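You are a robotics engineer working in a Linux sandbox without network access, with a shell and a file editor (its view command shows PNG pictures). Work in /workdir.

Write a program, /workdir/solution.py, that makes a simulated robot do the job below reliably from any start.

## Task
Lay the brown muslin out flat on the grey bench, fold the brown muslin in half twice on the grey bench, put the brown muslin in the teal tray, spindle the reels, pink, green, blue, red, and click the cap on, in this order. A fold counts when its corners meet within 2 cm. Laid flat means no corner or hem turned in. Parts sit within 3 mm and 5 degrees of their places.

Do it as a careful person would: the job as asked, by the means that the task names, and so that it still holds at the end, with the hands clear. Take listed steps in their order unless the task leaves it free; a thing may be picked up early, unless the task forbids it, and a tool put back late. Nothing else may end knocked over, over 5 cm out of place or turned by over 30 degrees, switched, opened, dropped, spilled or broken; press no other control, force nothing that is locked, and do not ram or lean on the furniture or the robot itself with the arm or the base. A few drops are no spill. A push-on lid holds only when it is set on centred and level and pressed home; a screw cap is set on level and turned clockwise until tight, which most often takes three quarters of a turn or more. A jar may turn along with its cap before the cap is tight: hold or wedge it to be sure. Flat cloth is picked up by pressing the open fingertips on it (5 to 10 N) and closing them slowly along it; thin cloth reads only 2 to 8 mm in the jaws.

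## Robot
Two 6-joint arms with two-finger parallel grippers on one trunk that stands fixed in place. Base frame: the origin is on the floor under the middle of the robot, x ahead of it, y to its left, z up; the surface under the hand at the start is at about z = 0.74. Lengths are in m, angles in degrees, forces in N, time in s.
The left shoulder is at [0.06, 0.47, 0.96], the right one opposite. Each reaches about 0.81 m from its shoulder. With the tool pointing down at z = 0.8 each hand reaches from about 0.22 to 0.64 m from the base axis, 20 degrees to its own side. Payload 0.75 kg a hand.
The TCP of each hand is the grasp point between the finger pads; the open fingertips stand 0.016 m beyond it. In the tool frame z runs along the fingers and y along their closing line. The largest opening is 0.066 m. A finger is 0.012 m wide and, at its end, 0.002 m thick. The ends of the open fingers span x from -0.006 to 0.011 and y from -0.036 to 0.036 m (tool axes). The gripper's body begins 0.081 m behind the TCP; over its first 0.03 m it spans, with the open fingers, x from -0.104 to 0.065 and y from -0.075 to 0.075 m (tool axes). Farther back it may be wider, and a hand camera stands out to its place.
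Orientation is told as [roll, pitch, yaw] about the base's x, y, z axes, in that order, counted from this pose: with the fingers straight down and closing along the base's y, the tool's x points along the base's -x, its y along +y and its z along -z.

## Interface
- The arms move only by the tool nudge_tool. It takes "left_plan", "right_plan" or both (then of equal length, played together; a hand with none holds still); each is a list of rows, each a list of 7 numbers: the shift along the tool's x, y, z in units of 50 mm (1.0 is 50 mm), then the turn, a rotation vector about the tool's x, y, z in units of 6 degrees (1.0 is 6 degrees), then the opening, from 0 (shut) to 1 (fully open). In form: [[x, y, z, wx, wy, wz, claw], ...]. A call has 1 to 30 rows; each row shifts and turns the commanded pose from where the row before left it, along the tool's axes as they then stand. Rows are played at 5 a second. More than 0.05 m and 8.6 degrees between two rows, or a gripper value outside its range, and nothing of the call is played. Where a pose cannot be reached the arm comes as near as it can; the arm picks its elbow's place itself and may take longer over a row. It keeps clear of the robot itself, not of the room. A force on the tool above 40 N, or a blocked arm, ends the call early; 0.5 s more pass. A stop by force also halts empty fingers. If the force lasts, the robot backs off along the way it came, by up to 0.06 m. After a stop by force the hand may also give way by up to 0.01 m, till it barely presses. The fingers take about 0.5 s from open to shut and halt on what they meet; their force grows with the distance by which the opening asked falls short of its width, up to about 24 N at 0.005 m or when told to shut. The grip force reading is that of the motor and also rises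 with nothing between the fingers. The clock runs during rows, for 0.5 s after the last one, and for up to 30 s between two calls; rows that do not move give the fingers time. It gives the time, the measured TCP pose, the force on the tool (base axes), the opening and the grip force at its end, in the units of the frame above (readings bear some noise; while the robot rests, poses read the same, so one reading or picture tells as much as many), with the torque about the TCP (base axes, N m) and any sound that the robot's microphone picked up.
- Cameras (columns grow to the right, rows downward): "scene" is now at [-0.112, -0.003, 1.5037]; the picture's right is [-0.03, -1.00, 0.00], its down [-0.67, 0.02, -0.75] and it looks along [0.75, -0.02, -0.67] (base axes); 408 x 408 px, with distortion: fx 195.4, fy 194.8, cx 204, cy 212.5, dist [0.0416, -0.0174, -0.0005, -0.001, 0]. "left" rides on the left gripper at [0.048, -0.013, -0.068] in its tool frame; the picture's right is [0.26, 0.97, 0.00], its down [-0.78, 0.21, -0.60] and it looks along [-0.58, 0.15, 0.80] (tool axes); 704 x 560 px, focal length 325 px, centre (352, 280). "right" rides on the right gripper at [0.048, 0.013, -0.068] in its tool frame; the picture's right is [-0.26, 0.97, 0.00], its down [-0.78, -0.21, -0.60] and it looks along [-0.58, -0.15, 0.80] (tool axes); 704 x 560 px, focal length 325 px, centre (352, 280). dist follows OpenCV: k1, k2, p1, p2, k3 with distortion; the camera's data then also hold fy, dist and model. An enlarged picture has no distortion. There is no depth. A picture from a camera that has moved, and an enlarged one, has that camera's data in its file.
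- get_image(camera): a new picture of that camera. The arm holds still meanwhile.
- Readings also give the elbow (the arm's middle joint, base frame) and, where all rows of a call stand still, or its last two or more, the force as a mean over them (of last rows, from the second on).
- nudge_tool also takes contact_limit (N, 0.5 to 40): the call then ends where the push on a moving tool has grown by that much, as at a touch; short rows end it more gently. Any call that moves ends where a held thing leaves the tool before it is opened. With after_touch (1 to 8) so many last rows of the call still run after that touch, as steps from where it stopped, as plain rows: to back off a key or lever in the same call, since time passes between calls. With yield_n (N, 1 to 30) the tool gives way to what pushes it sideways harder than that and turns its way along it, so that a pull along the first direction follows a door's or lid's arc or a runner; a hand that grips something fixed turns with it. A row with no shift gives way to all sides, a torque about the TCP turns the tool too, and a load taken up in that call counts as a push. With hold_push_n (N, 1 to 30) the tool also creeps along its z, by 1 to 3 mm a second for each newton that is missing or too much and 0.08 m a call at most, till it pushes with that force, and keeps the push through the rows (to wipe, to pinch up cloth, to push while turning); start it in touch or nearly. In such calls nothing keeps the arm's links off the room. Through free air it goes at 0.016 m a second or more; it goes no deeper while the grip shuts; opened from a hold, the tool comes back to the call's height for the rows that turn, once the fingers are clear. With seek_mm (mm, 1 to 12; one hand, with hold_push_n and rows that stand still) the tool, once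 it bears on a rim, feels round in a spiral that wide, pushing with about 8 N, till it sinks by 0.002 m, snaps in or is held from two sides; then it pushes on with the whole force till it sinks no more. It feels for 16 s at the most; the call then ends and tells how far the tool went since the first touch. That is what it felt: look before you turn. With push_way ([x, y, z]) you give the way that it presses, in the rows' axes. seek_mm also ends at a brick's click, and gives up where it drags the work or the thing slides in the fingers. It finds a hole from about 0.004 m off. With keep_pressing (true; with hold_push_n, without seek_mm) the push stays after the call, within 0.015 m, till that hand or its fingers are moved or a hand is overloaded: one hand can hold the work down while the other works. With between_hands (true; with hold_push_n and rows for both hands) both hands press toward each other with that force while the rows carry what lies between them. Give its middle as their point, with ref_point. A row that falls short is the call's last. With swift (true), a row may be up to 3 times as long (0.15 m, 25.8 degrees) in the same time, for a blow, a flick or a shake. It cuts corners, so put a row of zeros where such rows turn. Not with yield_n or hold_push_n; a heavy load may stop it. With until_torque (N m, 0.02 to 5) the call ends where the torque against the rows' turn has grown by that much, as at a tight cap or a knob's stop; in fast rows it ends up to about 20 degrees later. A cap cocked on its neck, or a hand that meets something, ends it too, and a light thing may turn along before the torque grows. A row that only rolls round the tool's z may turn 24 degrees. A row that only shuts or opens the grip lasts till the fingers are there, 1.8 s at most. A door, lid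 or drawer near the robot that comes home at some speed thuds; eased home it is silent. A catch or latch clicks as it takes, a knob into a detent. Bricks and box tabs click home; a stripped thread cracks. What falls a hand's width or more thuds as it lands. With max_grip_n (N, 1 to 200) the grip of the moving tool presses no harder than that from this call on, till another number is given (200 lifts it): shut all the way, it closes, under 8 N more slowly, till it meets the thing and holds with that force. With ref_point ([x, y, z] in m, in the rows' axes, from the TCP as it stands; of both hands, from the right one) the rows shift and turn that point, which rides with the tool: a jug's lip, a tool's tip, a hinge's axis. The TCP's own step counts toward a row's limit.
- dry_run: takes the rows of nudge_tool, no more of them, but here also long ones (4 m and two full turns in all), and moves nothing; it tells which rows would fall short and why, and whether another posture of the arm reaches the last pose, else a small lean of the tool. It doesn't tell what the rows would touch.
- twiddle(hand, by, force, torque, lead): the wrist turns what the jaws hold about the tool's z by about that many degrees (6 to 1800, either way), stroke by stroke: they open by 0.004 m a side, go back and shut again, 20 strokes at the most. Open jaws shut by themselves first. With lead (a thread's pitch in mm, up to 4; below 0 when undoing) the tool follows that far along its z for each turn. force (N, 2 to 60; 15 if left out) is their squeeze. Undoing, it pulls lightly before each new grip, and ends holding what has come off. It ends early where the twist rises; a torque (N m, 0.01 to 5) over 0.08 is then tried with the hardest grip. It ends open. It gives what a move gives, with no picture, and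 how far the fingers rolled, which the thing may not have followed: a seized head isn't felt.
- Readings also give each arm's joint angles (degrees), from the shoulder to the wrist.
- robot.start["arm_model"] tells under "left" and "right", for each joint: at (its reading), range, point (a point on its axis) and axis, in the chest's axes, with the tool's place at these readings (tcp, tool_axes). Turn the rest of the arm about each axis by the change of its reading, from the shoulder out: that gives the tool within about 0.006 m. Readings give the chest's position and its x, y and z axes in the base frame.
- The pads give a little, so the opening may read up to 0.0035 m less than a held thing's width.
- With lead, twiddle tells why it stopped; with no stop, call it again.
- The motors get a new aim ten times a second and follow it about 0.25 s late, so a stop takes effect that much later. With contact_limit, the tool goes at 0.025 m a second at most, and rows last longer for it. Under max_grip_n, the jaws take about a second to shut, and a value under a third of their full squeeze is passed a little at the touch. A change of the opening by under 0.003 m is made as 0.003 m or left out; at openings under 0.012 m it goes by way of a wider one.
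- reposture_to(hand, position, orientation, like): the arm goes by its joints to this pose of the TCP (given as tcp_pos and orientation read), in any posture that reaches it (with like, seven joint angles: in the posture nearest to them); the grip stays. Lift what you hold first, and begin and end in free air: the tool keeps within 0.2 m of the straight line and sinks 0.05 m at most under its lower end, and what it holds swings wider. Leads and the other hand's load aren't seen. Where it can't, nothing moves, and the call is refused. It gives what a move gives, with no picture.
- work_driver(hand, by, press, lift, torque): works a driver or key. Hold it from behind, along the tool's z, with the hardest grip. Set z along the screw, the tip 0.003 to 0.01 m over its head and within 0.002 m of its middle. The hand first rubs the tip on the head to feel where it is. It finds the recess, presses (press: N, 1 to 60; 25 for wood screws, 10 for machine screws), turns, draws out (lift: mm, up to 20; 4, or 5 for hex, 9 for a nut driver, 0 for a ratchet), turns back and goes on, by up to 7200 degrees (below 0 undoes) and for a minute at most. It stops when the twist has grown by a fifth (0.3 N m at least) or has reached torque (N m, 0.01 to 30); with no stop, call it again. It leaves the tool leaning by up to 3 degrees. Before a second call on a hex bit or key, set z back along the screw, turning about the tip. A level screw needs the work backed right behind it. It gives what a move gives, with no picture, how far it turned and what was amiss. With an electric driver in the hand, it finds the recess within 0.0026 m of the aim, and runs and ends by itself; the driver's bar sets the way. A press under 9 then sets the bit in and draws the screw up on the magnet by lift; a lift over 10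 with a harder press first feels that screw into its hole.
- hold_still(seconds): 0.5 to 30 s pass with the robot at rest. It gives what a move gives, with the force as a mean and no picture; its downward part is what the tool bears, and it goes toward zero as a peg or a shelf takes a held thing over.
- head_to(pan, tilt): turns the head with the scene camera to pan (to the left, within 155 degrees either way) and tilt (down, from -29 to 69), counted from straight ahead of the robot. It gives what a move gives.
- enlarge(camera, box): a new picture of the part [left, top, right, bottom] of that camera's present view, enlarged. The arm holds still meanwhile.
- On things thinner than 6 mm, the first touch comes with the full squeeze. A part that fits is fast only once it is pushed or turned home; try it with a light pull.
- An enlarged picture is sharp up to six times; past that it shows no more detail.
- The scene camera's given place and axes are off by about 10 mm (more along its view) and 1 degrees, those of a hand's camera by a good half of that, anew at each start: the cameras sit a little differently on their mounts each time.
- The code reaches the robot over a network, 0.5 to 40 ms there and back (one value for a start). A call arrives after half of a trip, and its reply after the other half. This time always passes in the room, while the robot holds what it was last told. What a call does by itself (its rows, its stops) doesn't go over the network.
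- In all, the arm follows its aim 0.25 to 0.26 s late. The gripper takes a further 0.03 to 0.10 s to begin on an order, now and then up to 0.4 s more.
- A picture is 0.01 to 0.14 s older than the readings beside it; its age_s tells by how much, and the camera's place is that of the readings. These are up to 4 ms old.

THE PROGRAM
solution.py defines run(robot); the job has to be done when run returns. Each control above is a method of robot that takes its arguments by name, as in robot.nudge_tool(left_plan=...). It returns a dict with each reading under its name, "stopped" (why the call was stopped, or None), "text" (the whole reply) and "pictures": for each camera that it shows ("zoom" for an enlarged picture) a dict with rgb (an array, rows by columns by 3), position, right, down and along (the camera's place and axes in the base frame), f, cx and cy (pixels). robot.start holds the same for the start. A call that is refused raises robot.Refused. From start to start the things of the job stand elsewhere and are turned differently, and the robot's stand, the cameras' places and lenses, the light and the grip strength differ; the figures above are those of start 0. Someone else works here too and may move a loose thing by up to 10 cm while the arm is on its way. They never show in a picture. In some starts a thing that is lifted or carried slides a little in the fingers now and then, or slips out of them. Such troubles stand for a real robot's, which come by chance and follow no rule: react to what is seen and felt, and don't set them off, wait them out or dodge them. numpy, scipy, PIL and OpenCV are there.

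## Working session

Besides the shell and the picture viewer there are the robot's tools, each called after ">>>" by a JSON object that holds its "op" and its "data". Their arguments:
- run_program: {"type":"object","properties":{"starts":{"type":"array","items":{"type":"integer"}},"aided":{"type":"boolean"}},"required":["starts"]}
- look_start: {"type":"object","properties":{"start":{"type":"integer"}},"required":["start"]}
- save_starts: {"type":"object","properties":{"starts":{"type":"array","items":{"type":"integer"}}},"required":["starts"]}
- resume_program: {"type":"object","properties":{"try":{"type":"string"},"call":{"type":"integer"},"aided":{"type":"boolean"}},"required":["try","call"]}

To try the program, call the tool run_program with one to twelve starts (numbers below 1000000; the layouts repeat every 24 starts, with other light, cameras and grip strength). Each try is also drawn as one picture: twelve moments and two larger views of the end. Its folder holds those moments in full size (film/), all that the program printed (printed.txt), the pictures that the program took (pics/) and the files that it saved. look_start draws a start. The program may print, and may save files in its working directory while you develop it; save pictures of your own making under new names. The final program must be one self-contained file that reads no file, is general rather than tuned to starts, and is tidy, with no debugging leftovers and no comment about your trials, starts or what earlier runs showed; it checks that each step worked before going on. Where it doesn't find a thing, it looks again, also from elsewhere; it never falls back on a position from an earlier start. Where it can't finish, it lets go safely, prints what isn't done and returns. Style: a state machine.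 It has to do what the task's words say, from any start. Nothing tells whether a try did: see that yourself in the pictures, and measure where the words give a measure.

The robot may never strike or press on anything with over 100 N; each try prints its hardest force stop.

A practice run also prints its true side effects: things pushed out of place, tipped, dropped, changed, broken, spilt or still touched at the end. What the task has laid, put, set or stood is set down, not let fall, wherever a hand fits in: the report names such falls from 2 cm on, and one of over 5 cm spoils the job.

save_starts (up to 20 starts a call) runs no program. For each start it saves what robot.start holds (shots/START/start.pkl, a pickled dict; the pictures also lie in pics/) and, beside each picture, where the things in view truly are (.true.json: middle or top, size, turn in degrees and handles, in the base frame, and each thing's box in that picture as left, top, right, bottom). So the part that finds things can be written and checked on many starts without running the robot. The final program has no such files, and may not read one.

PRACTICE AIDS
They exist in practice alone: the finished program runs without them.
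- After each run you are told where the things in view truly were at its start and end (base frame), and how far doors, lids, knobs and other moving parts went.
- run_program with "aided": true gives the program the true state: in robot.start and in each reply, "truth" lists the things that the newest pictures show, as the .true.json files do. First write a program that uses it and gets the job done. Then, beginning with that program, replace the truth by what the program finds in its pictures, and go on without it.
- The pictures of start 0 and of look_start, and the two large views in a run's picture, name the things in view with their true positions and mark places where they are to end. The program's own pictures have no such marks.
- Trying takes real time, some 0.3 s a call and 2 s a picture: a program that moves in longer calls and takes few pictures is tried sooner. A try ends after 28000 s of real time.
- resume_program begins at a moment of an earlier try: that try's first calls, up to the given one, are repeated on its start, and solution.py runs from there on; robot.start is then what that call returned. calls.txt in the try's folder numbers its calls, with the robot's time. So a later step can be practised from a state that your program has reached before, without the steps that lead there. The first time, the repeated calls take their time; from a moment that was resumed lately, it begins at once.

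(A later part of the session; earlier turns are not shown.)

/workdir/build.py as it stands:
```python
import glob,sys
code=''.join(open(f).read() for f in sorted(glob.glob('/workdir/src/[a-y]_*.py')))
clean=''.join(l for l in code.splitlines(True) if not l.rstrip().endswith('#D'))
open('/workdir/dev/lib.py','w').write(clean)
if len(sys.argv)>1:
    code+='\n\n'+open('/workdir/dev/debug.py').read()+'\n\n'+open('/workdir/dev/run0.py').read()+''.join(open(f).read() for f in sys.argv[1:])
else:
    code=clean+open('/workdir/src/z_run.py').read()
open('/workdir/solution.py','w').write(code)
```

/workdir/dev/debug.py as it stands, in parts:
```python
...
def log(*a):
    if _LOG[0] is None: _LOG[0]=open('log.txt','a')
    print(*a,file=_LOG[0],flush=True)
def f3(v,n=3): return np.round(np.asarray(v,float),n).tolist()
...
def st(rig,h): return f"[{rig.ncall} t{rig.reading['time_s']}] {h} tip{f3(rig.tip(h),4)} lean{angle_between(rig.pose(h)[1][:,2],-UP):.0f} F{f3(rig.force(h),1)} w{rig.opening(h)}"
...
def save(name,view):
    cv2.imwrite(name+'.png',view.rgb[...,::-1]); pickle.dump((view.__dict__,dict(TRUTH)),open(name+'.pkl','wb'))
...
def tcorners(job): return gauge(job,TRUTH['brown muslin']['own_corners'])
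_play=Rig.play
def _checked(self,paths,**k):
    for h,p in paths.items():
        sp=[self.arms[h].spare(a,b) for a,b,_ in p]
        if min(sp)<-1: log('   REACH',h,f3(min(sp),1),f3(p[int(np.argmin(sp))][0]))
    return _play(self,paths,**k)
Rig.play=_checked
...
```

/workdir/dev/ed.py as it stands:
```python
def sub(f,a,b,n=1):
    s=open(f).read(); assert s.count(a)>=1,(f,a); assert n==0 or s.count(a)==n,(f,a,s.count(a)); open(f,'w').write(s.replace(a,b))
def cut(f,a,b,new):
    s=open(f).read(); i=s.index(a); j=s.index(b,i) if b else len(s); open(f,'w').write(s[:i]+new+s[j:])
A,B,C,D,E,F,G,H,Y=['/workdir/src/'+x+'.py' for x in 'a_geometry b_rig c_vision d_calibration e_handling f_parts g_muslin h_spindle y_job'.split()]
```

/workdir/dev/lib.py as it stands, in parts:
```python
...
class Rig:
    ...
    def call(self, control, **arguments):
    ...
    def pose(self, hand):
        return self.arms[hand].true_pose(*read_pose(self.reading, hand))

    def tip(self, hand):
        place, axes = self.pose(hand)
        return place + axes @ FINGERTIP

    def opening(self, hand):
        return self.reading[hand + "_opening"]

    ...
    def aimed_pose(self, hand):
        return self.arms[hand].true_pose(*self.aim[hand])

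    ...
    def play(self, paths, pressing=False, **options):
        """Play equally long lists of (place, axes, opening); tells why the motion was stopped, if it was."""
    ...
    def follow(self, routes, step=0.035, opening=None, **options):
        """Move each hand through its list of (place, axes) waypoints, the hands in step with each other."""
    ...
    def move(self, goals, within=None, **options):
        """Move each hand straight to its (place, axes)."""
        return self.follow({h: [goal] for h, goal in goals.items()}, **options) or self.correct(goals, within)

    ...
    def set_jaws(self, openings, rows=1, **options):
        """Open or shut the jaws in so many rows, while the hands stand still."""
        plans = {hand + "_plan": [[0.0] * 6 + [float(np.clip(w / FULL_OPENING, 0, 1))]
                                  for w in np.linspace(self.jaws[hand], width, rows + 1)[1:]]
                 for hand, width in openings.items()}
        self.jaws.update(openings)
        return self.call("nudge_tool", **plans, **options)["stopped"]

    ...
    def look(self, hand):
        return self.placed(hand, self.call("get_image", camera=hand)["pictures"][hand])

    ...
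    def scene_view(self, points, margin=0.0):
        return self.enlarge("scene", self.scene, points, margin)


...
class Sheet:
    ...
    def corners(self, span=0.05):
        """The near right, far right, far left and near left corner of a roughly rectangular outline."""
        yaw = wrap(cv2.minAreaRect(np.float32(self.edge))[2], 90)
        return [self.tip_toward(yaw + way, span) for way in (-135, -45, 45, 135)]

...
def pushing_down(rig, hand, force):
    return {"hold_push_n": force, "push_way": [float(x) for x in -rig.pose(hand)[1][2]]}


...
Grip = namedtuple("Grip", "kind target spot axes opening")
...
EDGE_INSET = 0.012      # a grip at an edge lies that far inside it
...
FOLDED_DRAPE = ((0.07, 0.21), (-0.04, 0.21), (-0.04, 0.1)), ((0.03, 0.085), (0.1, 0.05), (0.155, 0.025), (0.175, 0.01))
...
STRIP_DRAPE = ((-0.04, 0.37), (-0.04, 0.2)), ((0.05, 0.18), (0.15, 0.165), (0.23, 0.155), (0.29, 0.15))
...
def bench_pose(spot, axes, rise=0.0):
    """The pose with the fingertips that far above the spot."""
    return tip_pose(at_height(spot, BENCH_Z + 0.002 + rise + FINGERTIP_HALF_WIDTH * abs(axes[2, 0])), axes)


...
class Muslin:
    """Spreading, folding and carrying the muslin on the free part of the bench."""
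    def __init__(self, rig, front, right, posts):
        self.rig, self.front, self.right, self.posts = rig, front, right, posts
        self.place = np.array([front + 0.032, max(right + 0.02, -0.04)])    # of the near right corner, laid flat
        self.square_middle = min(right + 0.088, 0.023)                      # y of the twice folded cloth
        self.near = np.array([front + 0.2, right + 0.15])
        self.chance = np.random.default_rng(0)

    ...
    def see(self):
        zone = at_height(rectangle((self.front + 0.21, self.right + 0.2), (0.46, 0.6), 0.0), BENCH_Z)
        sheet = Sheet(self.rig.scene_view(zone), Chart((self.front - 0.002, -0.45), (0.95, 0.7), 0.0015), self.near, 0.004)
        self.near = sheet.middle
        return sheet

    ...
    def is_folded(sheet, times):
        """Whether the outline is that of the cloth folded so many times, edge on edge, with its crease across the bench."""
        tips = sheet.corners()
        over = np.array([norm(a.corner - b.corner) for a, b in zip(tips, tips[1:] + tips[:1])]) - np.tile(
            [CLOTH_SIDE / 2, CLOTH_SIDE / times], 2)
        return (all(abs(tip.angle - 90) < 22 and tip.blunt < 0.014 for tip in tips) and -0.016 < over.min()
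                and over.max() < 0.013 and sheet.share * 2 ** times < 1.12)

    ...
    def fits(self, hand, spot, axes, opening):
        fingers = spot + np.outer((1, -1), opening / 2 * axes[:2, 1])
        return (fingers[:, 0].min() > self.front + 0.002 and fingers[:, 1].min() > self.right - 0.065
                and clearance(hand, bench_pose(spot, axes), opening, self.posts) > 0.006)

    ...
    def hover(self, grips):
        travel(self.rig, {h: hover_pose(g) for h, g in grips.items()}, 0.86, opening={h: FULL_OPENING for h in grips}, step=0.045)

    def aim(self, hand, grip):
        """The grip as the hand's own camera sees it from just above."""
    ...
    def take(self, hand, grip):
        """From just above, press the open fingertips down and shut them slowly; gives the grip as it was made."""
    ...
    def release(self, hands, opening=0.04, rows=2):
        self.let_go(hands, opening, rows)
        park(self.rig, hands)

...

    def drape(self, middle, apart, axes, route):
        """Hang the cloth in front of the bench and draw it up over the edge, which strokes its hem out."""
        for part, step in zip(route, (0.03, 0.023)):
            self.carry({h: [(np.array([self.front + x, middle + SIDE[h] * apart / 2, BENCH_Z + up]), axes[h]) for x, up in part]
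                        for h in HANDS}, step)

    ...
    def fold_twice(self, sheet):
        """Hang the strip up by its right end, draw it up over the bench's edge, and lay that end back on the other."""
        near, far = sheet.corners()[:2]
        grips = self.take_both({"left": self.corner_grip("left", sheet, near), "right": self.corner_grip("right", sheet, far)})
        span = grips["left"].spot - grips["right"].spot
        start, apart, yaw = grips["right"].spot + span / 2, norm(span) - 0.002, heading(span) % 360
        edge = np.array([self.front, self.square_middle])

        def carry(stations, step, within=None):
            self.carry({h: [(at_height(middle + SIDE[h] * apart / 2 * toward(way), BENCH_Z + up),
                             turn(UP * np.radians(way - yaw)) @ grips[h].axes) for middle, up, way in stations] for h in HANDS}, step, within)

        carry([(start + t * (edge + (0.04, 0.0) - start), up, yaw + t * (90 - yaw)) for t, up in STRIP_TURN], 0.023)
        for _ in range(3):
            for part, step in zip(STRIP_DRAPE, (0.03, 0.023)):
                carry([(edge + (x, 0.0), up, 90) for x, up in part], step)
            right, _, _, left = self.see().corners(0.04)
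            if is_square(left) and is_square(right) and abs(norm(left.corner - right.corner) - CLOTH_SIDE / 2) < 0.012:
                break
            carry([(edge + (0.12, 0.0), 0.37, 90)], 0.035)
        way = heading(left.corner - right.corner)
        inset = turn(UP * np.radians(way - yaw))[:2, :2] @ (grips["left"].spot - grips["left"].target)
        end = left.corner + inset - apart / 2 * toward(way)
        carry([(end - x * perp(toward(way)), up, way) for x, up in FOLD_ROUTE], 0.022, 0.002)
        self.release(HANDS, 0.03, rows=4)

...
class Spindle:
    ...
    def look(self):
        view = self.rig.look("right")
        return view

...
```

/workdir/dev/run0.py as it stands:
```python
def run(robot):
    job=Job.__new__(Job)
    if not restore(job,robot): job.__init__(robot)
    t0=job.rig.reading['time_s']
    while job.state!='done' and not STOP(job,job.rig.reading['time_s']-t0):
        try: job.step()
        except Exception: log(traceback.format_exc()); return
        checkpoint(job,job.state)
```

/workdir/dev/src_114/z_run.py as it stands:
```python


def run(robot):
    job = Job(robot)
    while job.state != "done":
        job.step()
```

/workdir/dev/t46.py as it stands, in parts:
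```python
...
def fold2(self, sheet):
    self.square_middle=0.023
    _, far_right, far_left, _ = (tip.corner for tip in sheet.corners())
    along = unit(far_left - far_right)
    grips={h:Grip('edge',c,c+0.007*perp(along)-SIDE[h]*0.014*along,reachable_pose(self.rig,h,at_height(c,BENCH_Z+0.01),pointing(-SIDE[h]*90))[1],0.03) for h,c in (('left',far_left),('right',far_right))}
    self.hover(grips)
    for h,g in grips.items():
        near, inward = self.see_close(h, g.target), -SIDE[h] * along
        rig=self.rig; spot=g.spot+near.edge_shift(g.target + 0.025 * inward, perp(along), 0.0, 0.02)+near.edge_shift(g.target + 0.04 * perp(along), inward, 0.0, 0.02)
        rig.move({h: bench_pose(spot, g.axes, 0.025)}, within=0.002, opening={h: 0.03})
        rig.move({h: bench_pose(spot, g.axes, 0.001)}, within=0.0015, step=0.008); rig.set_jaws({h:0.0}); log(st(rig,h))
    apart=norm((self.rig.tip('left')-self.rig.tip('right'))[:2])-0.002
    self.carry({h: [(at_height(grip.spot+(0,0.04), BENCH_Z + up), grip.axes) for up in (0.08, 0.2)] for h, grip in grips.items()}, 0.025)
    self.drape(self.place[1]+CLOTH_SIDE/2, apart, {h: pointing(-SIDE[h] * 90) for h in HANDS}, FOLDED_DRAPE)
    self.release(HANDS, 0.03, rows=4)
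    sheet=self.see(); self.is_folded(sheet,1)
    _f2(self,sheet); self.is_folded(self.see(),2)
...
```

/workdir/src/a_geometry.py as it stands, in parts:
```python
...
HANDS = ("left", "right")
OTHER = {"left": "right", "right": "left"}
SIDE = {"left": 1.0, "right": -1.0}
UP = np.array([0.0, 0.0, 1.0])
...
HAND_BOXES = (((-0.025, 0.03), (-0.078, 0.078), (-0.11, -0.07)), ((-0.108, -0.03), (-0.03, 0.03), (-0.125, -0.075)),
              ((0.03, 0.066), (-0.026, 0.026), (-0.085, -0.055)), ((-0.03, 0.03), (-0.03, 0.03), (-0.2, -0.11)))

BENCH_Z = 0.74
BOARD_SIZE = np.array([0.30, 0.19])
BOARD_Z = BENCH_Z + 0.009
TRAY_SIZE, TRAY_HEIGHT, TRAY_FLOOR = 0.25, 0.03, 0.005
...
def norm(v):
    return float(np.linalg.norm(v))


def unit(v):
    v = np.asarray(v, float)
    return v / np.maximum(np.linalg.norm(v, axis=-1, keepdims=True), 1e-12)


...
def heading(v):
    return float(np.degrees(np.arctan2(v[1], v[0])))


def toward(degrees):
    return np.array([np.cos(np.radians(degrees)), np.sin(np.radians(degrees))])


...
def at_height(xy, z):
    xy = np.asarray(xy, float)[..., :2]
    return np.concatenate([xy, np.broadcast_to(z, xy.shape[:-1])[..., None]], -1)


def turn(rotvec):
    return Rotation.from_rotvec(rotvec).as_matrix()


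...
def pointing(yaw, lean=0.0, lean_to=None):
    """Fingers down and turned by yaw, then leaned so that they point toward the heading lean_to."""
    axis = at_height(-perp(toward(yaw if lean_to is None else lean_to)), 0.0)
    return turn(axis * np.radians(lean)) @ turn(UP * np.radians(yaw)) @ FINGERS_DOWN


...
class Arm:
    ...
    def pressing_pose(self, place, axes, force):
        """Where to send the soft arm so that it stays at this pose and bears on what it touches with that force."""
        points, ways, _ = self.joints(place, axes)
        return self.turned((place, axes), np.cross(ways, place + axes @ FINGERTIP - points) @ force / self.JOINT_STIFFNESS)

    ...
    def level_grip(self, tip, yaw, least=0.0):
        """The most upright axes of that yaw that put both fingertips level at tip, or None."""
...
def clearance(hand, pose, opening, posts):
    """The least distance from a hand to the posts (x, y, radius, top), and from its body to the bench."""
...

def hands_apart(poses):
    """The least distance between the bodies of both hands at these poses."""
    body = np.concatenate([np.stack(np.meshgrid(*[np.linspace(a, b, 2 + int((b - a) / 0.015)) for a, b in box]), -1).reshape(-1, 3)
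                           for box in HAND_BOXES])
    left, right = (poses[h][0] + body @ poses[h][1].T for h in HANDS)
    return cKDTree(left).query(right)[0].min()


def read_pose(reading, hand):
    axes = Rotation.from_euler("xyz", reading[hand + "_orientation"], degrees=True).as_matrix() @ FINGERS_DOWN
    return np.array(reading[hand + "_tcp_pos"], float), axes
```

>>> {"op": "resume_program", "data": {"try": "115_start12", "call": 312, "aided": true}}

```text
start 12: the program ran to its end; ended at 552 s after 26 calls; force stops 0; side effects: ck tray was pushed out of place; picture: runs/124_start12/film.png
truly, at the start (base frame, m): brown muslin middle [0.494, 0.033, 0.765], its own corners [[0.455, 0.028, 0.743], [0.511, -0.055, 0.751], [0.499, 0.109, 0.772], [0.479, 0.162, 0.741]], 17% lying open; grey bench top [0.63, 0.085, 0.74], turned -90.0 degrees; tray top [0.469, 0.299, 0.745], turned -88.0 degrees; pink lace reel middle [0.295, -0.105, 0.756], turned 167.0 degrees; green lace reel middle [0.37, -0.334, 0.756], turned 179.0 degrees; blue lace reel middle [0.344, -0.193, 0.76], turned -66.0 degrees; red lace reel middle [0.32, -0.268, 0.76], turned -90.0 degrees; wooden end cap middle [0.37, -0.09, 0.749], turned -159.0 degrees; small project board middle [0.42, -0.22, 0.744], turned -90.0 degrees; reel spindle middle [0.51, -0.195, 0.805], turned -90.0 degrees; teal tray middle [0.469, 0.299, 0.755], turned -88.0 degrees
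truly, at the end (base frame, m): brown muslin middle [0.328, 0.145, 0.742], its own corners [[0.243, -0.035, 0.747], [0.255, -0.026, 0.742], [0.264, 0.326, 0.744], [0.243, 0.32, 0.741]], 50% lying open; grey bench top [0.63, 0.085, 0.74], turned -90.0 degrees; tray top [0.367, 0.623, 0.745], turned -90.0 degrees; pink lace reel middle [0.295, -0.105, 0.756], turned 167.0 degrees; green lace reel middle [0.37, -0.334, 0.756], turned 179.0 degrees; blue lace reel middle [0.344, -0.193, 0.76], turned -66.0 degrees; red lace reel middle [0.32, -0.268, 0.76], turned -90.0 degrees; wooden end cap middle [0.37, -0.09, 0.749], turned -159.0 degrees; teal tray middle [0.367, 0.623, 0.755], turned -90.0 degrees; small project board middle [0.42, -0.22, 0.744], turned -90.0 degrees; reel spindle middle [0.51, -0.195, 0.805], turned -90.0 degrees; yellow t-shirt middle [0.593, 0.6, 0.772], its own corners (two of the hem, then the upper outer ends) [[0.514, 0.595, 0.741], [0.586, 0.603, 0.741], [0.642, 0.501, 0.741], [0.538, 0.676, 0.741]], the middle of its top edge [0.677, 0.577, 0.745], 20% lying open
```

```bash
cd /workdir; cut -c1-260 runs/124_start12/log.txt | tail -n +5
```

```text
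[322 t515.6] left tip[0.4072, 0.26, 0.7451] lean0 F[-2.1, 1.7, 24.9] w0.0019
[327 t520.1] right tip[0.3956, -0.0551, 0.7455] lean1 F[-1.7, -1.4, 8.3] w0.0019
s334 share 0.51 (0.239,-0.035 a91 c0.7 b3.6) (0.409,-0.031 a99 c1.5 b6.9) (0.415,0.321 a90 c3.4 b5.5) (0.244,0.318 a107 c3.5 b0.0)
     true [[0.241, -0.036, 0.747], [0.253, -0.027, 0.742], [0.263, 0.325, 0.744], [0.242, 0.319, 0.741]] open 0.5 top 0.761
   folded 1 [-6.0, 0.0, -5.0, 1.0] 1.02
   STOP 335 stopped in row 23 (left hand): the arm was blocked (arm near the robot's body); the commanded pose is now the measured one
   TRAVEL {'left': ([0.228, -0.025, 0.809], 28, 24, 'at', [0.236, -0.015, 0.823], 29, [80.2, 49.6, 0.0, 62.7, -27.8, 78.9, 117.2]), 'right': ([0.394, -0.034, 0.809], 112, 15, 'at', [0.392, -0.038, 0.821], 112, [47.1, 44.7, 0.0, 68.3, 15.8, 63.3, -65.8])} time_
left_tcp_pos: [0.2372, -0.0217, 0.8203]
left_o
TROUBLE fold_twice a hand did not get to its goal (stopped in row 23 (left hand): the arm was blocked (arm near the robot's body); the commanded pose is now the measured one)
== checkpoint 338 spread 551.8
```

```bash
cd /workdir; python - <<'E'
import cv2,glob,numpy as np
f=sorted(glob.glob('runs/124_start12/film/*.png')); print(f)
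ims=[cv2.resize((255*(cv2.imread(x)/255.)**0.55).astype(np.uint8),(640,640)) for x in ('shots/0/pics/000_scene.png',f[9])]
cv2.imwrite('view/a.png',np.hstack(ims))
E
grep -h "near the robot" runs/*/log.txt | cut -c1-140 | sort | uniq -c | sort -rn | head; grep -l "near the robot" runs/*/log.txt
```

```text
['runs/124_start12/film/00_504s.png', 'runs/124_start12/film/01_504s.png', 'runs/124_start12/film/02_504s.png', 'runs/124_start12/film/03_504s.png', 'runs/124_start12/film/04_504s.png', 'runs/124_start12/film/05_504s.png', 'runs/124_start12/film/06_532s.png', 'runs/124_start12/film/07_532s.png', 'runs/124_start12/film/08_532s.png', 'runs/124_start12/film/09_532s.png', 'runs/124_start12/film/10_552s.png', 'runs/124_start12/film/11_552s.png']
      1 TROUBLE fold_twice a hand did not get to its goal (stopped in row 23 (left hand): the arm was blocked (arm near the robot's body); the comma
      1    STOP 335 stopped in row 23 (left hand): the arm was blocked (arm near the robot's body); the commanded pose is now the measured one
runs/124_start12/log.txt
```

View /workdir/view/a.png

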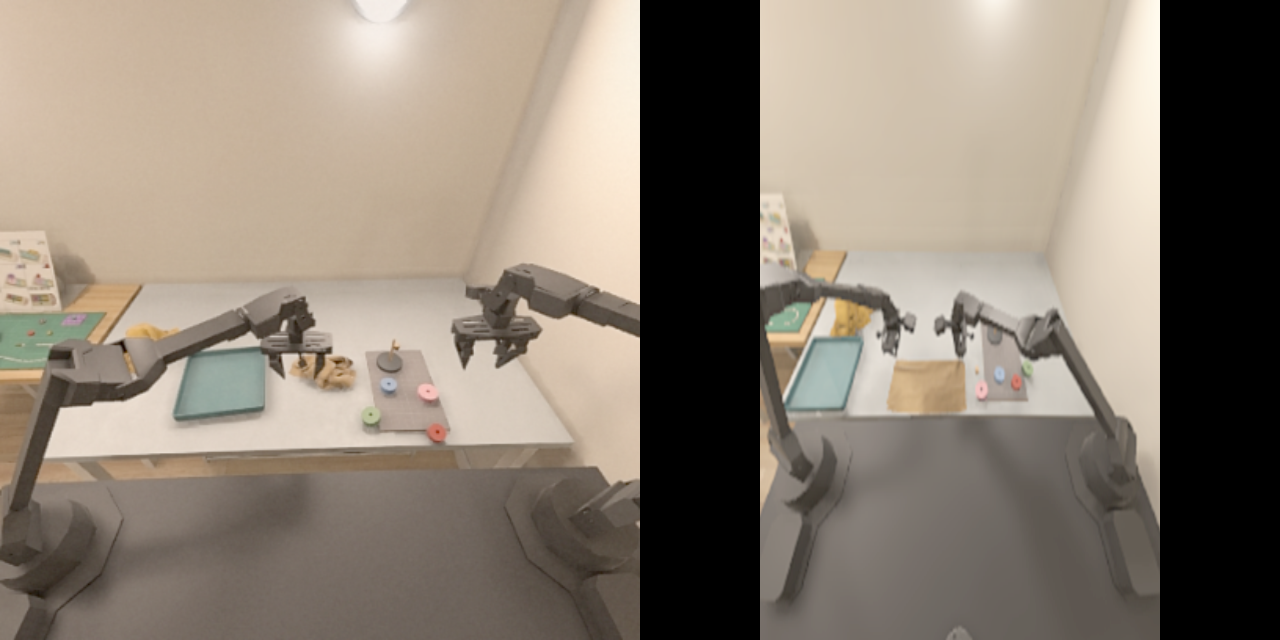

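```bash
cd /workdir; python - <<'E'
exec(open('/workdir/dev/ed.py').read())
cut(A,'def hands_apart(poses):','def read_pose','''def hands_apart(poses):
    """The least distance between the bodies of both hands at these poses."""
    left, right = (poses[h][0] + HAND_BODY @ poses[h][1].T for h in HANDS)
    return cKDTree(left).query(right)[0].min()


def platform_gap(pose):
    """How far the body of a hand stays from the platform that carries the arms."""
    return ((pose[0] + HAND_BODY @ pose[1].T)[:, ::2] - PLATFORM_EDGE).max(1).min()


''')
sub(A,'''((-0.03, 0.03), (-0.03, 0.03), (-0.2, -0.11)))
''','''((-0.03, 0.03), (-0.03, 0.03), (-0.2, -0.11)))
HAND_BODY = np.array([point for box in HAND_BOXES
                      for point in itertools.product(*(np.linspace(a, b, 2 + int((b - a) / 0.015)) for a, b in box))])
PLATFORM_EDGE = np.array([0.163, 0.882])        # x and z of the upper front edge of the robot's platform
''')
sub(G,'''                and clearance(hand, bench_pose(spot, axes), opening, self.posts) > 0.006)''','''                and clearance(hand, pose, opening, self.posts) > 0.006 and platform_gap(pose) > 0.004)''')
sub(G,'''        fingers = spot + np.outer((1, -1), opening / 2 * axes[:2, 1])''','''        fingers, pose = spot + np.outer((1, -1), opening / 2 * axes[:2, 1]), bench_pose(spot, axes)''')
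sub(G,'''        self.square_middle = ''','''        self.further = max(0.275 - front, 0.0)                              # keeps hands that lean away from the platform
        self.square_middle = ''')
sub(G,'''    def drape(self, middle, apart, axes, route):''','''    def drawn_further(self, route):
        """The drape with its last point moved on, where the bench stands close to the robot."""
        hang, (*draw, (x, up)) = route
        return hang, (*draw, (x + self.further, up))

    def drape(self, middle, apart, axes, route):''')
sub(G,'for h in HANDS}, FOLDED_DRAPE)','for h in HANDS},\n                   self.drawn_further(FOLDED_DRAPE))')
sub(G,'zip(STRIP_DRAPE, (0.03','zip(self.drawn_further(STRIP_DRAPE), (0.03')
sub('dev/t46.py','self.square_middle=0.023','self.square_middle=0.023; self.further=0.275-self.front')
sub('dev/t46.py',' FOLDED_DRAPE)',' self.drawn_further(FOLDED_DRAPE))')
sub('dev/debug.py',"        if min(sp)<-1:","        pg=min(platform_gap((a,b)) for a,b,_ in p[::3]+p[-1:])\n        if pg<0.003: log('   PLATFORM',h,f3(pg))\n        if min(sp)<-1:")
sub('dev/debug.py',"    return _play(self,paths,**k)","""    if len(paths)==2:
        ha=min(hands_apart({'left':l[:2],'right':r[:2]}) for l,r in list(zip(paths['left'],paths['right']))[::-3])
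    else:
        h=next(iter(paths)); o=self.pose(OTHER[h]); ha=min(hands_apart({h:l[:2],OTHER[h]:o}) for l in paths[h][::-3])
    if ha<0.02: log('   HANDS',f3(ha))
    return _play(self,paths,**k)""")
E
python build.py dev/t46.py
```

```text
(no output)
```

>>> {"op": "resume_program", "data": {"try": "115_start12", "call": 312, "aided": true}}

```text
start 12: the program ran to its end; ended at 605 s after 61 calls; force stops 0; side effects: ck tray was pushed out of place; picture: runs/125_start12/film.png
truly, at the start (base frame, m): brown muslin middle [0.494, 0.033, 0.765], its own corners [[0.455, 0.028, 0.743], [0.511, -0.055, 0.751], [0.499, 0.109, 0.772], [0.479, 0.162, 0.741]], 17% lying open; grey bench top [0.63, 0.085, 0.74], turned -90.0 degrees; tray top [0.469, 0.299, 0.745], turned -88.0 degrees; pink lace reel middle [0.295, -0.105, 0.756], turned 167.0 degrees; green lace reel middle [0.37, -0.334, 0.756], turned 179.0 degrees; blue lace reel middle [0.344, -0.193, 0.76], turned -66.0 degrees; red lace reel middle [0.32, -0.268, 0.76], turned -90.0 degrees; wooden end cap middle [0.37, -0.09, 0.749], turned -159.0 degrees; small project board middle [0.42, -0.22, 0.744], turned -90.0 degrees; reel spindle middle [0.51, -0.195, 0.805], turned -90.0 degrees; teal tray middle [0.469, 0.299, 0.755], turned -88.0 degrees
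truly, at the end (base frame, m): brown muslin middle [0.407, -0.001, 0.747], its own corners [[0.323, 0.092, 0.756], [0.4, 0.026, 0.745], [0.319, 0.06, 0.741], [0.317, 0.094, 0.751]], 25% lying open; grey bench top [0.63, 0.085, 0.74], turned -90.0 degrees; tray top [0.367, 0.623, 0.745], turned -90.0 degrees; pink lace reel middle [0.295, -0.105, 0.756], turned 167.0 degrees; green lace reel middle [0.37, -0.334, 0.756], turned 179.0 degrees; blue lace reel middle [0.344, -0.193, 0.76], turned -66.0 degrees; red lace reel middle [0.32, -0.268, 0.76], turned -90.0 degrees; wooden end cap middle [0.37, -0.09, 0.749], turned -159.0 degrees; teal tray middle [0.367, 0.623, 0.755], turned -90.0 degrees; small project board middle [0.42, -0.22, 0.744], turned -90.0 degrees; reel spindle middle [0.51, -0.195, 0.805], turned -90.0 degrees; yellow t-shirt middle [0.593, 0.6, 0.772], its own corners (two of the hem, then the upper outer ends) [[0.514, 0.595, 0.741], [0.586, 0.603, 0.741], [0.642, 0.501, 0.741], [0.538, 0.676, 0.741]], the middle of its top edge [0.677, 0.577, 0.745], 20% lying open
```

```bash
cd /workdir; cut -c1-260 runs/125_start12/log.txt | tail -n +5
```

```text
[322 t515.6] left tip[0.4071, 0.26, 0.7451] lean0 F[-2.2, 1.8, 25.0] w0.0019
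[327 t520.2] right tip[0.3947, -0.0559, 0.7441] lean0 F[-2.2, -2.5, 7.6] w0.0019
s334 share 0.51 (0.288,-0.034 a91 c0.7 b4.1) (0.465,-0.028 a97 c1.4 b6.6) (0.460,0.323 a89 c3.5 b5.8) (0.289,0.318 a107 c3.2 b0.0)
     true [[0.29, -0.035, 0.748], [0.303, -0.027, 0.742], [0.308, 0.326, 0.744], [0.288, 0.318, 0.741]] open 0.5 top 0.76
   folded 1 [1.0, -1.0, -5.0, -1.0] 1.03
  pressed across [0.298, -0.019] yaw 44 [343 t553.9] left tip[0.2978, -0.0183, 0.7445] lean24 F[0.7, 1.3, 9.5] w0.0659
   STOP 344 stopped in row 7 (left hand): the held thing left the tool; the commanded pose is now the measured one
  shut [346 t559.5] left tip[0.2982, -0.0195, 0.7545] lean24 F[2.4, -6.9, -2.4] w0.0019
   HANDS 0.018
   HANDS 0.018
   HANDS 0.018
   HANDS 0.018
   HANDS 0.016
  pressed on [0.428, -0.014] yaw 117 [354 t565.5] right tip[0.4276, -0.016, 0.7452] lean14 F[1.5, 2.0, 10.1] w0.0419
   HANDS 0.016
  shut [356 t574.5] right tip[0.4276, -0.0154, 0.7661] lean15 F[2.2, 1.8, -2.6] w0.0022
== checkpoint 357 gripped2 574.5
   gripped [-16.0, 9.0, 18.0] [-22.0, -9.0, -3.0] low [0.313, -0.031] [0.311, 0.315] top 0.776
   HANDS 0.013
   turned [-10.0, 56.0, 89.0] [-41.0, 41.0, -1.0] low [0.272, 0.04] [0.298, 0.028] top 1.13
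   HANDS 0.015
   HANDS 0.015
s363 share 0.55 (0.316,-0.076 a106 c5.3 b0.0) (0.762,-0.043 a32 c3.0 b20.1) (0.797,0.083 a11 c3.6 b16.9) (0.319,0.090 a101 c0.9 b0.0)
     true [[0.56, 0.091, 0.887], [0.561, 0.024, 0.791], [0.317, 0.059, 0.741], [0.316, 0.093, 0.748]] open 0.36 top 0.892
  free end 0.169
  end [0.33, 0.02] 89.0 [0.012, -0.005] 0.128
   HANDS 0.015
   HANDS 0.015
   HANDS 0.015
   HANDS 0.015
   over [10.0, 29.0, 21.0] [81.0, -34.0, 4.0] [-2.0, 34.0, 10.0] low [0.317, 0.059] [0.317, 0.059] [0.317, 0.059] top 0.774
   HANDS 0.013
   HANDS 0.014
   laid [4.0, 32.0, 15.0] [81.0, -34.0, 4.0] [-2.0, 34.0, 10.0] low [0.317, 0.059] [0.317, 0.059] [0.317, 0.059] top 0.774
s373 share 0.26 (0.315,-0.076 a105 c5.3 b0.0) (0.493,-0.077 a89 c4.0 b2.8) (0.486,0.099 a94 c1.4 b0.0) (0.320,0.087 a108 c0.6 b0.0)
     true [[0.321, 0.091, 0.756], [0.398, 0.025, 0.745], [0.317, 0.059, 0.741], [0.315, 0.093, 0.751]] open 0.25 top 0.774
   folded 2 [3.0, 0.0, -10.0, -13.0] 1.05
== checkpoint 373 fetch_tray 604.5
```

```bash
cd /workdir; cat dev/gv.py; ls runs/125_start12/*.png; python - <<'E'
import cv2,numpy as np
d='runs/125_start12/'
import glob
F=[d+'s334.png']+sorted(glob.glob(d+'[gh]3[3-5]*.png'))+[d+'s363.png',d+'s373.png']
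F=[f for f in F if 'h323' not in f]
T=[]
for f in F:
    im=cv2.resize(cv2.imread(f),(480,384)); cv2.putText(im,f[-8:],(5,20),0,0.7,(0,0,255),2); T.append(im)
while len(T)%3: T.append(T[0]*0)
cv2.imwrite('view/a.png',np.vstack([np.hstack(T[i:i+3]) for i in range(0,len(T),3)]))
E
```

```text
import cv2,numpy as np,sys,glob
def c(f): return cv2.resize(cv2.imread(f)[60:400,180:580],None,fx=1.2,fy=1.2,interpolation=cv2.INTER_CUBIC)
rows=[]
for d in sys.argv[1:]:
    g=sorted(glob.glob(f'runs/{d}/g*.png')); h=sorted(glob.glob(f'runs/{d}/h*.png')); s=sorted(glob.glob(f'runs/{d}/s[0-9]*.png'))
    r=[c(h[-1]),c(g[-2]),c(g[-1])]; r.append(cv2.resize(cv2.imread(s[-1]),r[0].shape[1::-1])); rows.append(np.hstack(r))
cv2.imwrite('view/a.png',np.vstack(rows))
runs/125_start12/film.png
runs/125_start12/g346.png
runs/125_start12/g356.png
runs/125_start12/h315.png
runs/125_start12/h323.png
runs/125_start12/h336.png
runs/125_start12/h348.png
runs/125_start12/s313.png
runs/125_start12/s334.png
runs/125_start12/s363.png
runs/125_start12/s373.png
```

View /workdir/view/a.png

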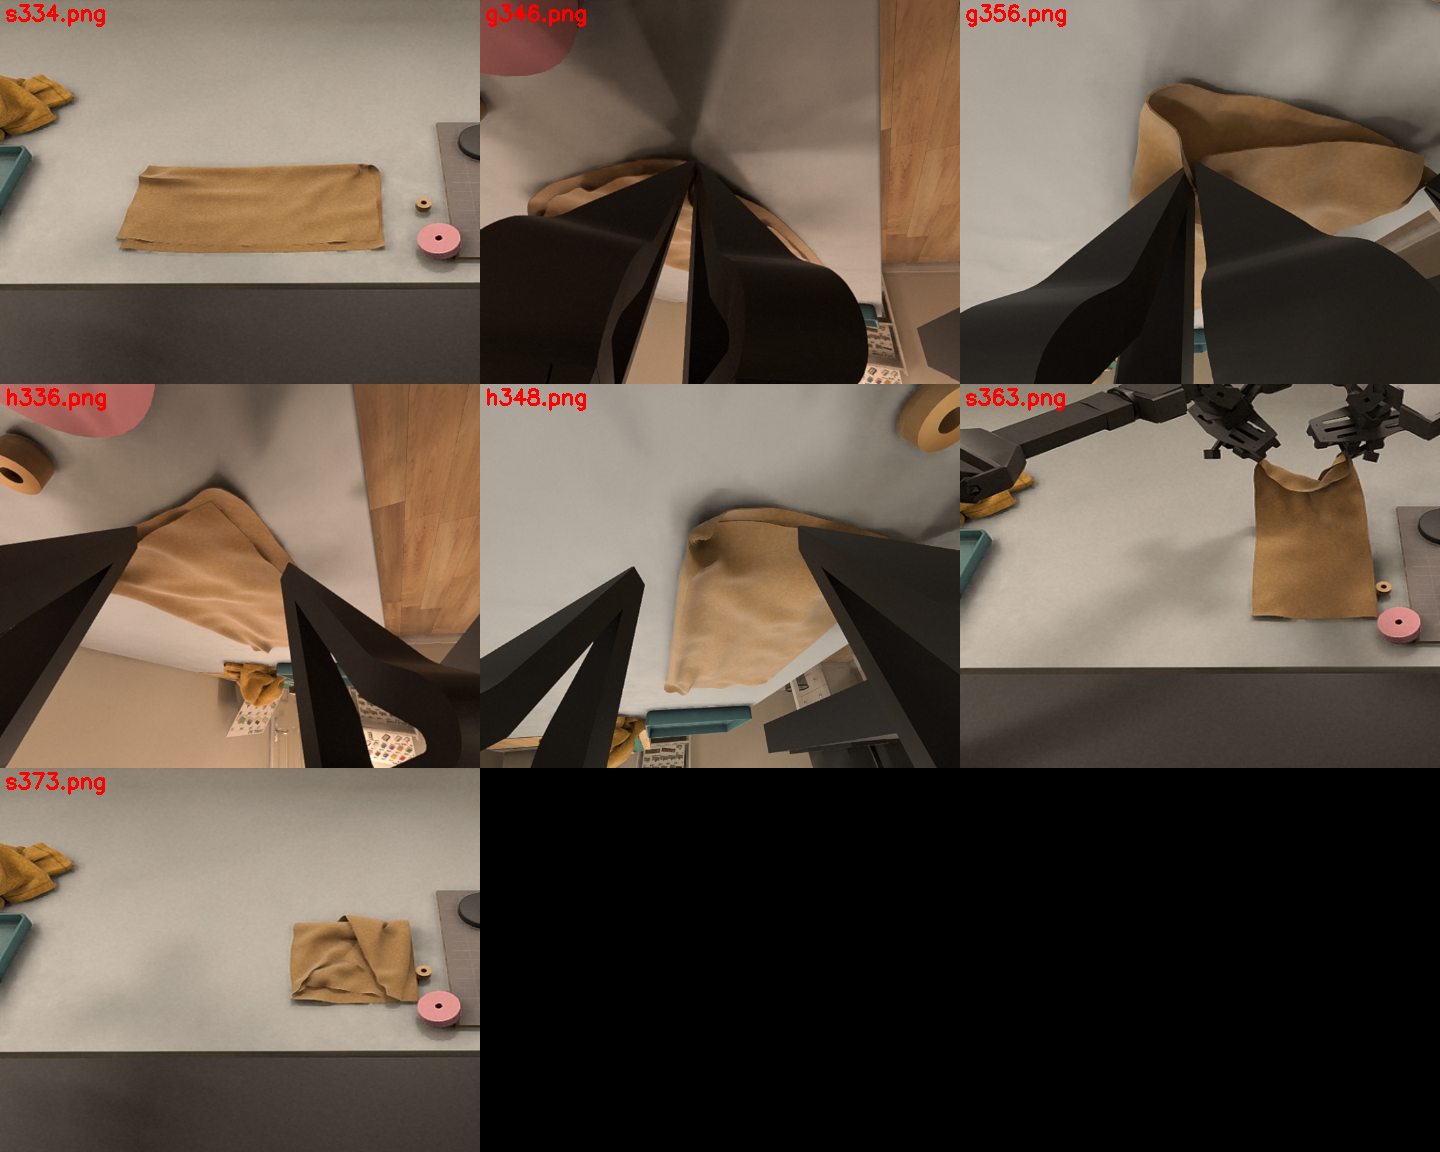

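```bash
cd /workdir; cat > dev/t49.py <<'E'
def STOP(job,t): return job.state!='fold_twice'
def _pop():
    L=open('/workdir/dev/queue.txt').read().splitlines(); open('/workdir/dev/queue.txt','w').write('\n'.join(L[1:])); return eval('dict('+L[0]+')')
SQUARE_DRAPE = ((-0.035, 0.2), (-0.035, 0.1)), ((0.03, 0.088), (0.1, 0.05), (0.15, 0.025), (0.215, 0.011))
def scoop(self, hand, edge, inward, axes, opening, outside=0.005, press=5.0, follow=1.0):
    rig=self.rig
    spot=edge+(opening/2-outside)*inward; down=bench_pose(spot,axes)
    rig.move({hand: bench_pose(spot, axes, 0.015)}, within=0.002, opening={hand: opening})
    rig.follow({hand: [down, rig.arms[hand].pressing_pose(*down, -0.7 * press * UP)]}, step=0.008, pressing=True)
    rig.set_jaws({hand: opening}, rows=2, **pushing_down(rig, hand, press)); log('  pressed',f3(spot),st(rig,hand)); save(f'g{rig.ncall:03d}', rig.look(hand))
    place,ax=rig.aimed_pose(hand); n=6; shift=at_height(follow*opening/2*inward,0.0)
    for _ in range(3):
        w=rig.jaws[hand]
        if not rig.play({hand:[(place+shift*t,ax,w*(1-t)) for t in np.linspace(0,1,n+1)[1:]]+[(place+shift,ax,0.0)]*2},pressing=True,**pushing_down(rig, hand, press)): break
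        rig.jaws[hand], rig.aim[hand] = rig.opening(hand), read_pose(rig.reading, hand); place,ax=rig.aimed_pose(hand); shift=at_height(follow*rig.jaws[hand]/2*inward,0.0); n=3
    log('  closed',st(rig,hand))
    spot=spot+follow*opening/2*inward
    rig.follow({hand: [bench_pose(spot,axes), bench_pose(spot, axes, 0.008)]}, step=0.012)
    log('  shut', st(rig, hand)); save(f'g{rig.ncall:03d}', rig.look(hand))
    return spot
def fold2(self, sheet):
    V=dict(opening=0.032,follow=1.0,lopen=0.042); V.update(_pop()); print(V)
    rig=self.rig
    def pk(tag):
        self.rig.call('get_image',camera='scene'); c=tcorners(self.rig); log(tag,f3((c[0]-c[1])*1000,0),f3((c[3]-c[2])*1000,0),'|',f3((c[0]-c[2])*1000,0),f3((c[1]-c[2])*1000,0),f3(c[1][:2]),f3(c[2][:2]))
    near_right, far_right, far_left, near_left = (tip.corner for tip in sheet.corners())
    crease, hems = (far_left + far_right) / 2, (near_left + near_right) / 2
    along = unit(crease - hems); yaw=heading(along)
    left = Grip('edge',crease,crease-EDGE_INSET*along,pointing(yaw,-20),V['lopen'])
    right = Grip('edge',hems,hems+0.011*along,rig.arms['right'].level_grip(at_height(hems,BENCH_Z),yaw+90,15),V['opening'])
    self.hover({"left": left, "right": right})
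    right=self.aim('right',right); log('hem',f3(right.target),f3(hems))
    spot=scoop(self,'right',right.target,along,right.axes,V['opening'],follow=V['follow']); pk('scooped')
    left = self.take("left", left); pk('pinched'); self.see()
    start=(spot+left.spot)/2; apart=norm(left.spot-spot)-0.002; edge=np.array([self.front,0.03]); A={'left':left.axes,'right':right.axes}
    def carry(stations, step):
        self.carry({h: [(at_height(middle + SIDE[h] * apart / 2 * toward(way), BENCH_Z + up), turn(UP*np.radians(way-yaw))@A[h]) for middle, up, way in stations] for h in HANDS}, step)
    carry([(start,0.1,yaw),(start,0.2,yaw)],0.023); pk('lifted'); save(f'g{rig.ncall:03d}', rig.scene_view(at_height(start[None],0.85),0.2))
    carry([(start+t*(edge+(0.07,0)-start),0.2,yaw+t*(90-yaw)) for t in (.25,.5,.75,1)],0.022)
    for part, step in zip(SQUARE_DRAPE, (0.03, 0.022)): carry([(edge + (x, 0.0), up, 90) for x, up in part], step)
    self.release(HANDS, 0.03, rows=4); pk('laid'); self.is_folded(self.see(),2)
Muslin.fold_twice=fold2
E
echo "opening=0.032" > dev/queue.txt; python build.py dev/t49.py
cat > dev/pv.py <<'E'
import cv2,numpy as np,glob,sys
F=[]
for d in sys.argv[1:]:
    d,_,r=d.partition(':'); lo,hi=map(int,r.split('-')) if r else (0,9999)
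    F+=sorted((f for f in glob.glob(f'runs/{d}/[ghs][0-9]*.png') if lo<=int(f.split('/')[-1][1:-4])<=hi),key=lambda f:int(f.split('/')[-1][1:-4]))
T=[]
for f in F:
    im=cv2.imread(f); im=cv2.resize(im[30:430,130:630] if im.shape[1]==704 else im,(440,352),interpolation=cv2.INTER_CUBIC); cv2.putText(im,f.split('/')[-1],(5,20),0,0.7,(0,0,255),2); T.append(im)
while len(T)%3: T.append(T[0]*0)
cv2.imwrite('view/a.png',np.vstack([np.hstack(T[i:i+3]) for i in range(0,len(T),3)]))
E
```

```text
(no output)
```

>>> {"op": "resume_program", "data": {"try": "115_start12", "call": 312, "aided": true}}

```text
start 12: the program ran to its end; ended at 545 s after 35 calls; force stops 0; side effects: ck tray was pushed out of place; picture: runs/126_start12/film.png
truly, at the start (base frame, m): brown muslin middle [0.494, 0.033, 0.765], its own corners [[0.455, 0.028, 0.743], [0.511, -0.055, 0.751], [0.499, 0.109, 0.772], [0.479, 0.162, 0.741]], 17% lying open; grey bench top [0.63, 0.085, 0.74], turned -90.0 degrees; tray top [0.469, 0.299, 0.745], turned -88.0 degrees; pink lace reel middle [0.295, -0.105, 0.756], turned 167.0 degrees; green lace reel middle [0.37, -0.334, 0.756], turned 179.0 degrees; blue lace reel middle [0.344, -0.193, 0.76], turned -66.0 degrees; red lace reel middle [0.32, -0.268, 0.76], turned -90.0 degrees; wooden end cap middle [0.37, -0.09, 0.749], turned -159.0 degrees; small project board middle [0.42, -0.22, 0.744], turned -90.0 degrees; reel spindle middle [0.51, -0.195, 0.805], turned -90.0 degrees; teal tray middle [0.469, 0.299, 0.755], turned -88.0 degrees
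truly, at the end (base frame, m): brown muslin middle [0.402, 0.098, 0.785], its own corners [[0.387, 0.038, 0.745], [0.364, 0.07, 0.741], [0.378, 0.141, 0.741], [0.386, 0.152, 0.741]], 13% lying open; grey bench top [0.63, 0.085, 0.74], turned -90.0 degrees; tray top [0.367, 0.623, 0.745], turned -90.0 degrees; pink lace reel middle [0.295, -0.105, 0.756], turned 167.0 degrees; green lace reel middle [0.37, -0.334, 0.756], turned 179.0 degrees; blue lace reel middle [0.344, -0.193, 0.76], turned -66.0 degrees; red lace reel middle [0.32, -0.268, 0.76], turned -90.0 degrees; teal tray middle [0.367, 0.623, 0.755], turned -90.0 degrees; small project board middle [0.42, -0.22, 0.744], turned -90.0 degrees; reel spindle middle [0.51, -0.195, 0.805], turned -90.0 degrees; yellow t-shirt middle [0.593, 0.6, 0.772], its own corners (two of the hem, then the upper outer ends) [[0.514, 0.595, 0.741], [0.586, 0.603, 0.741], [0.642, 0.501, 0.741], [0.538, 0.676, 0.741]], the middle of its top edge [0.677, 0.577, 0.745], 20% lying open
{'opening': 0.032, 'follow': 1.0, 'lopen': 0.042}
```

```bash
cd /workdir; cut -c1-260 runs/126_start12/log.txt | tail -n +5; python dev/pv.py 126_start12:314-999
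```

```text
hem [0.234, 0.105] [0.239, 0.105]
   PLATFORM right 0.003
  pressed [0.245, 0.105] [322 t515.2] right tip[0.2467, 0.1063, 0.7472] lean15 F[-0.1, -1.9, 0.1] w0.032
  closed [324 t517.5] right tip[0.256, 0.1157, 0.7459] lean17 F[-3.4, -5.4, 6.4] w0.0006
  shut [325 t518.6] right tip[0.2639, 0.1157, 0.7555] lean17 F[1.7, 4.5, -2.9] w0.0003
scooped [-3.0, -6.0, 1.0] [0.0, 1.0, -6.0] | [-7.0, -345.0, -2.0] [-4.0, -339.0, -3.0] [0.238, -0.06] [0.242, 0.279]
  pressed edge [0.397, 0.104] yaw 0 [335 t525.3] left tip[0.398, 0.1033, 0.746] lean20 F[-0.8, -2.2, 10.9] w0.0418
  shut [337 t529.8] left tip[0.3942, 0.1051, 0.7637] lean21 F[1.9, -1.9, -2.0] w0.0018
pinched [-3.0, -6.0, 1.0] [-1.0, 2.0, -6.0] | [-4.0, -345.0, -2.0] [-1.0, -339.0, -3.0] [0.259, -0.061] [0.26, 0.278]
s340 share 0.29 (0.254,-0.067 a89 c0.9 b3.6) (0.388,-0.058 a48 c6.9 b15.8) (0.437,0.263 a87 c0.5 b0.0) (0.260,0.278 a97 c0.7 b0.0)
     true [[0.256, -0.067, 0.745], [0.259, -0.061, 0.744], [0.26, 0.278, 0.747], [0.259, 0.28, 0.741]] open 0.46 top 0.78
TROUBLE fold_twice the muslin slipped out of the fingers
   HANDS 0.003
   HANDS 0.006
   HANDS 0.019
== checkpoint 347 spread 544.9
```

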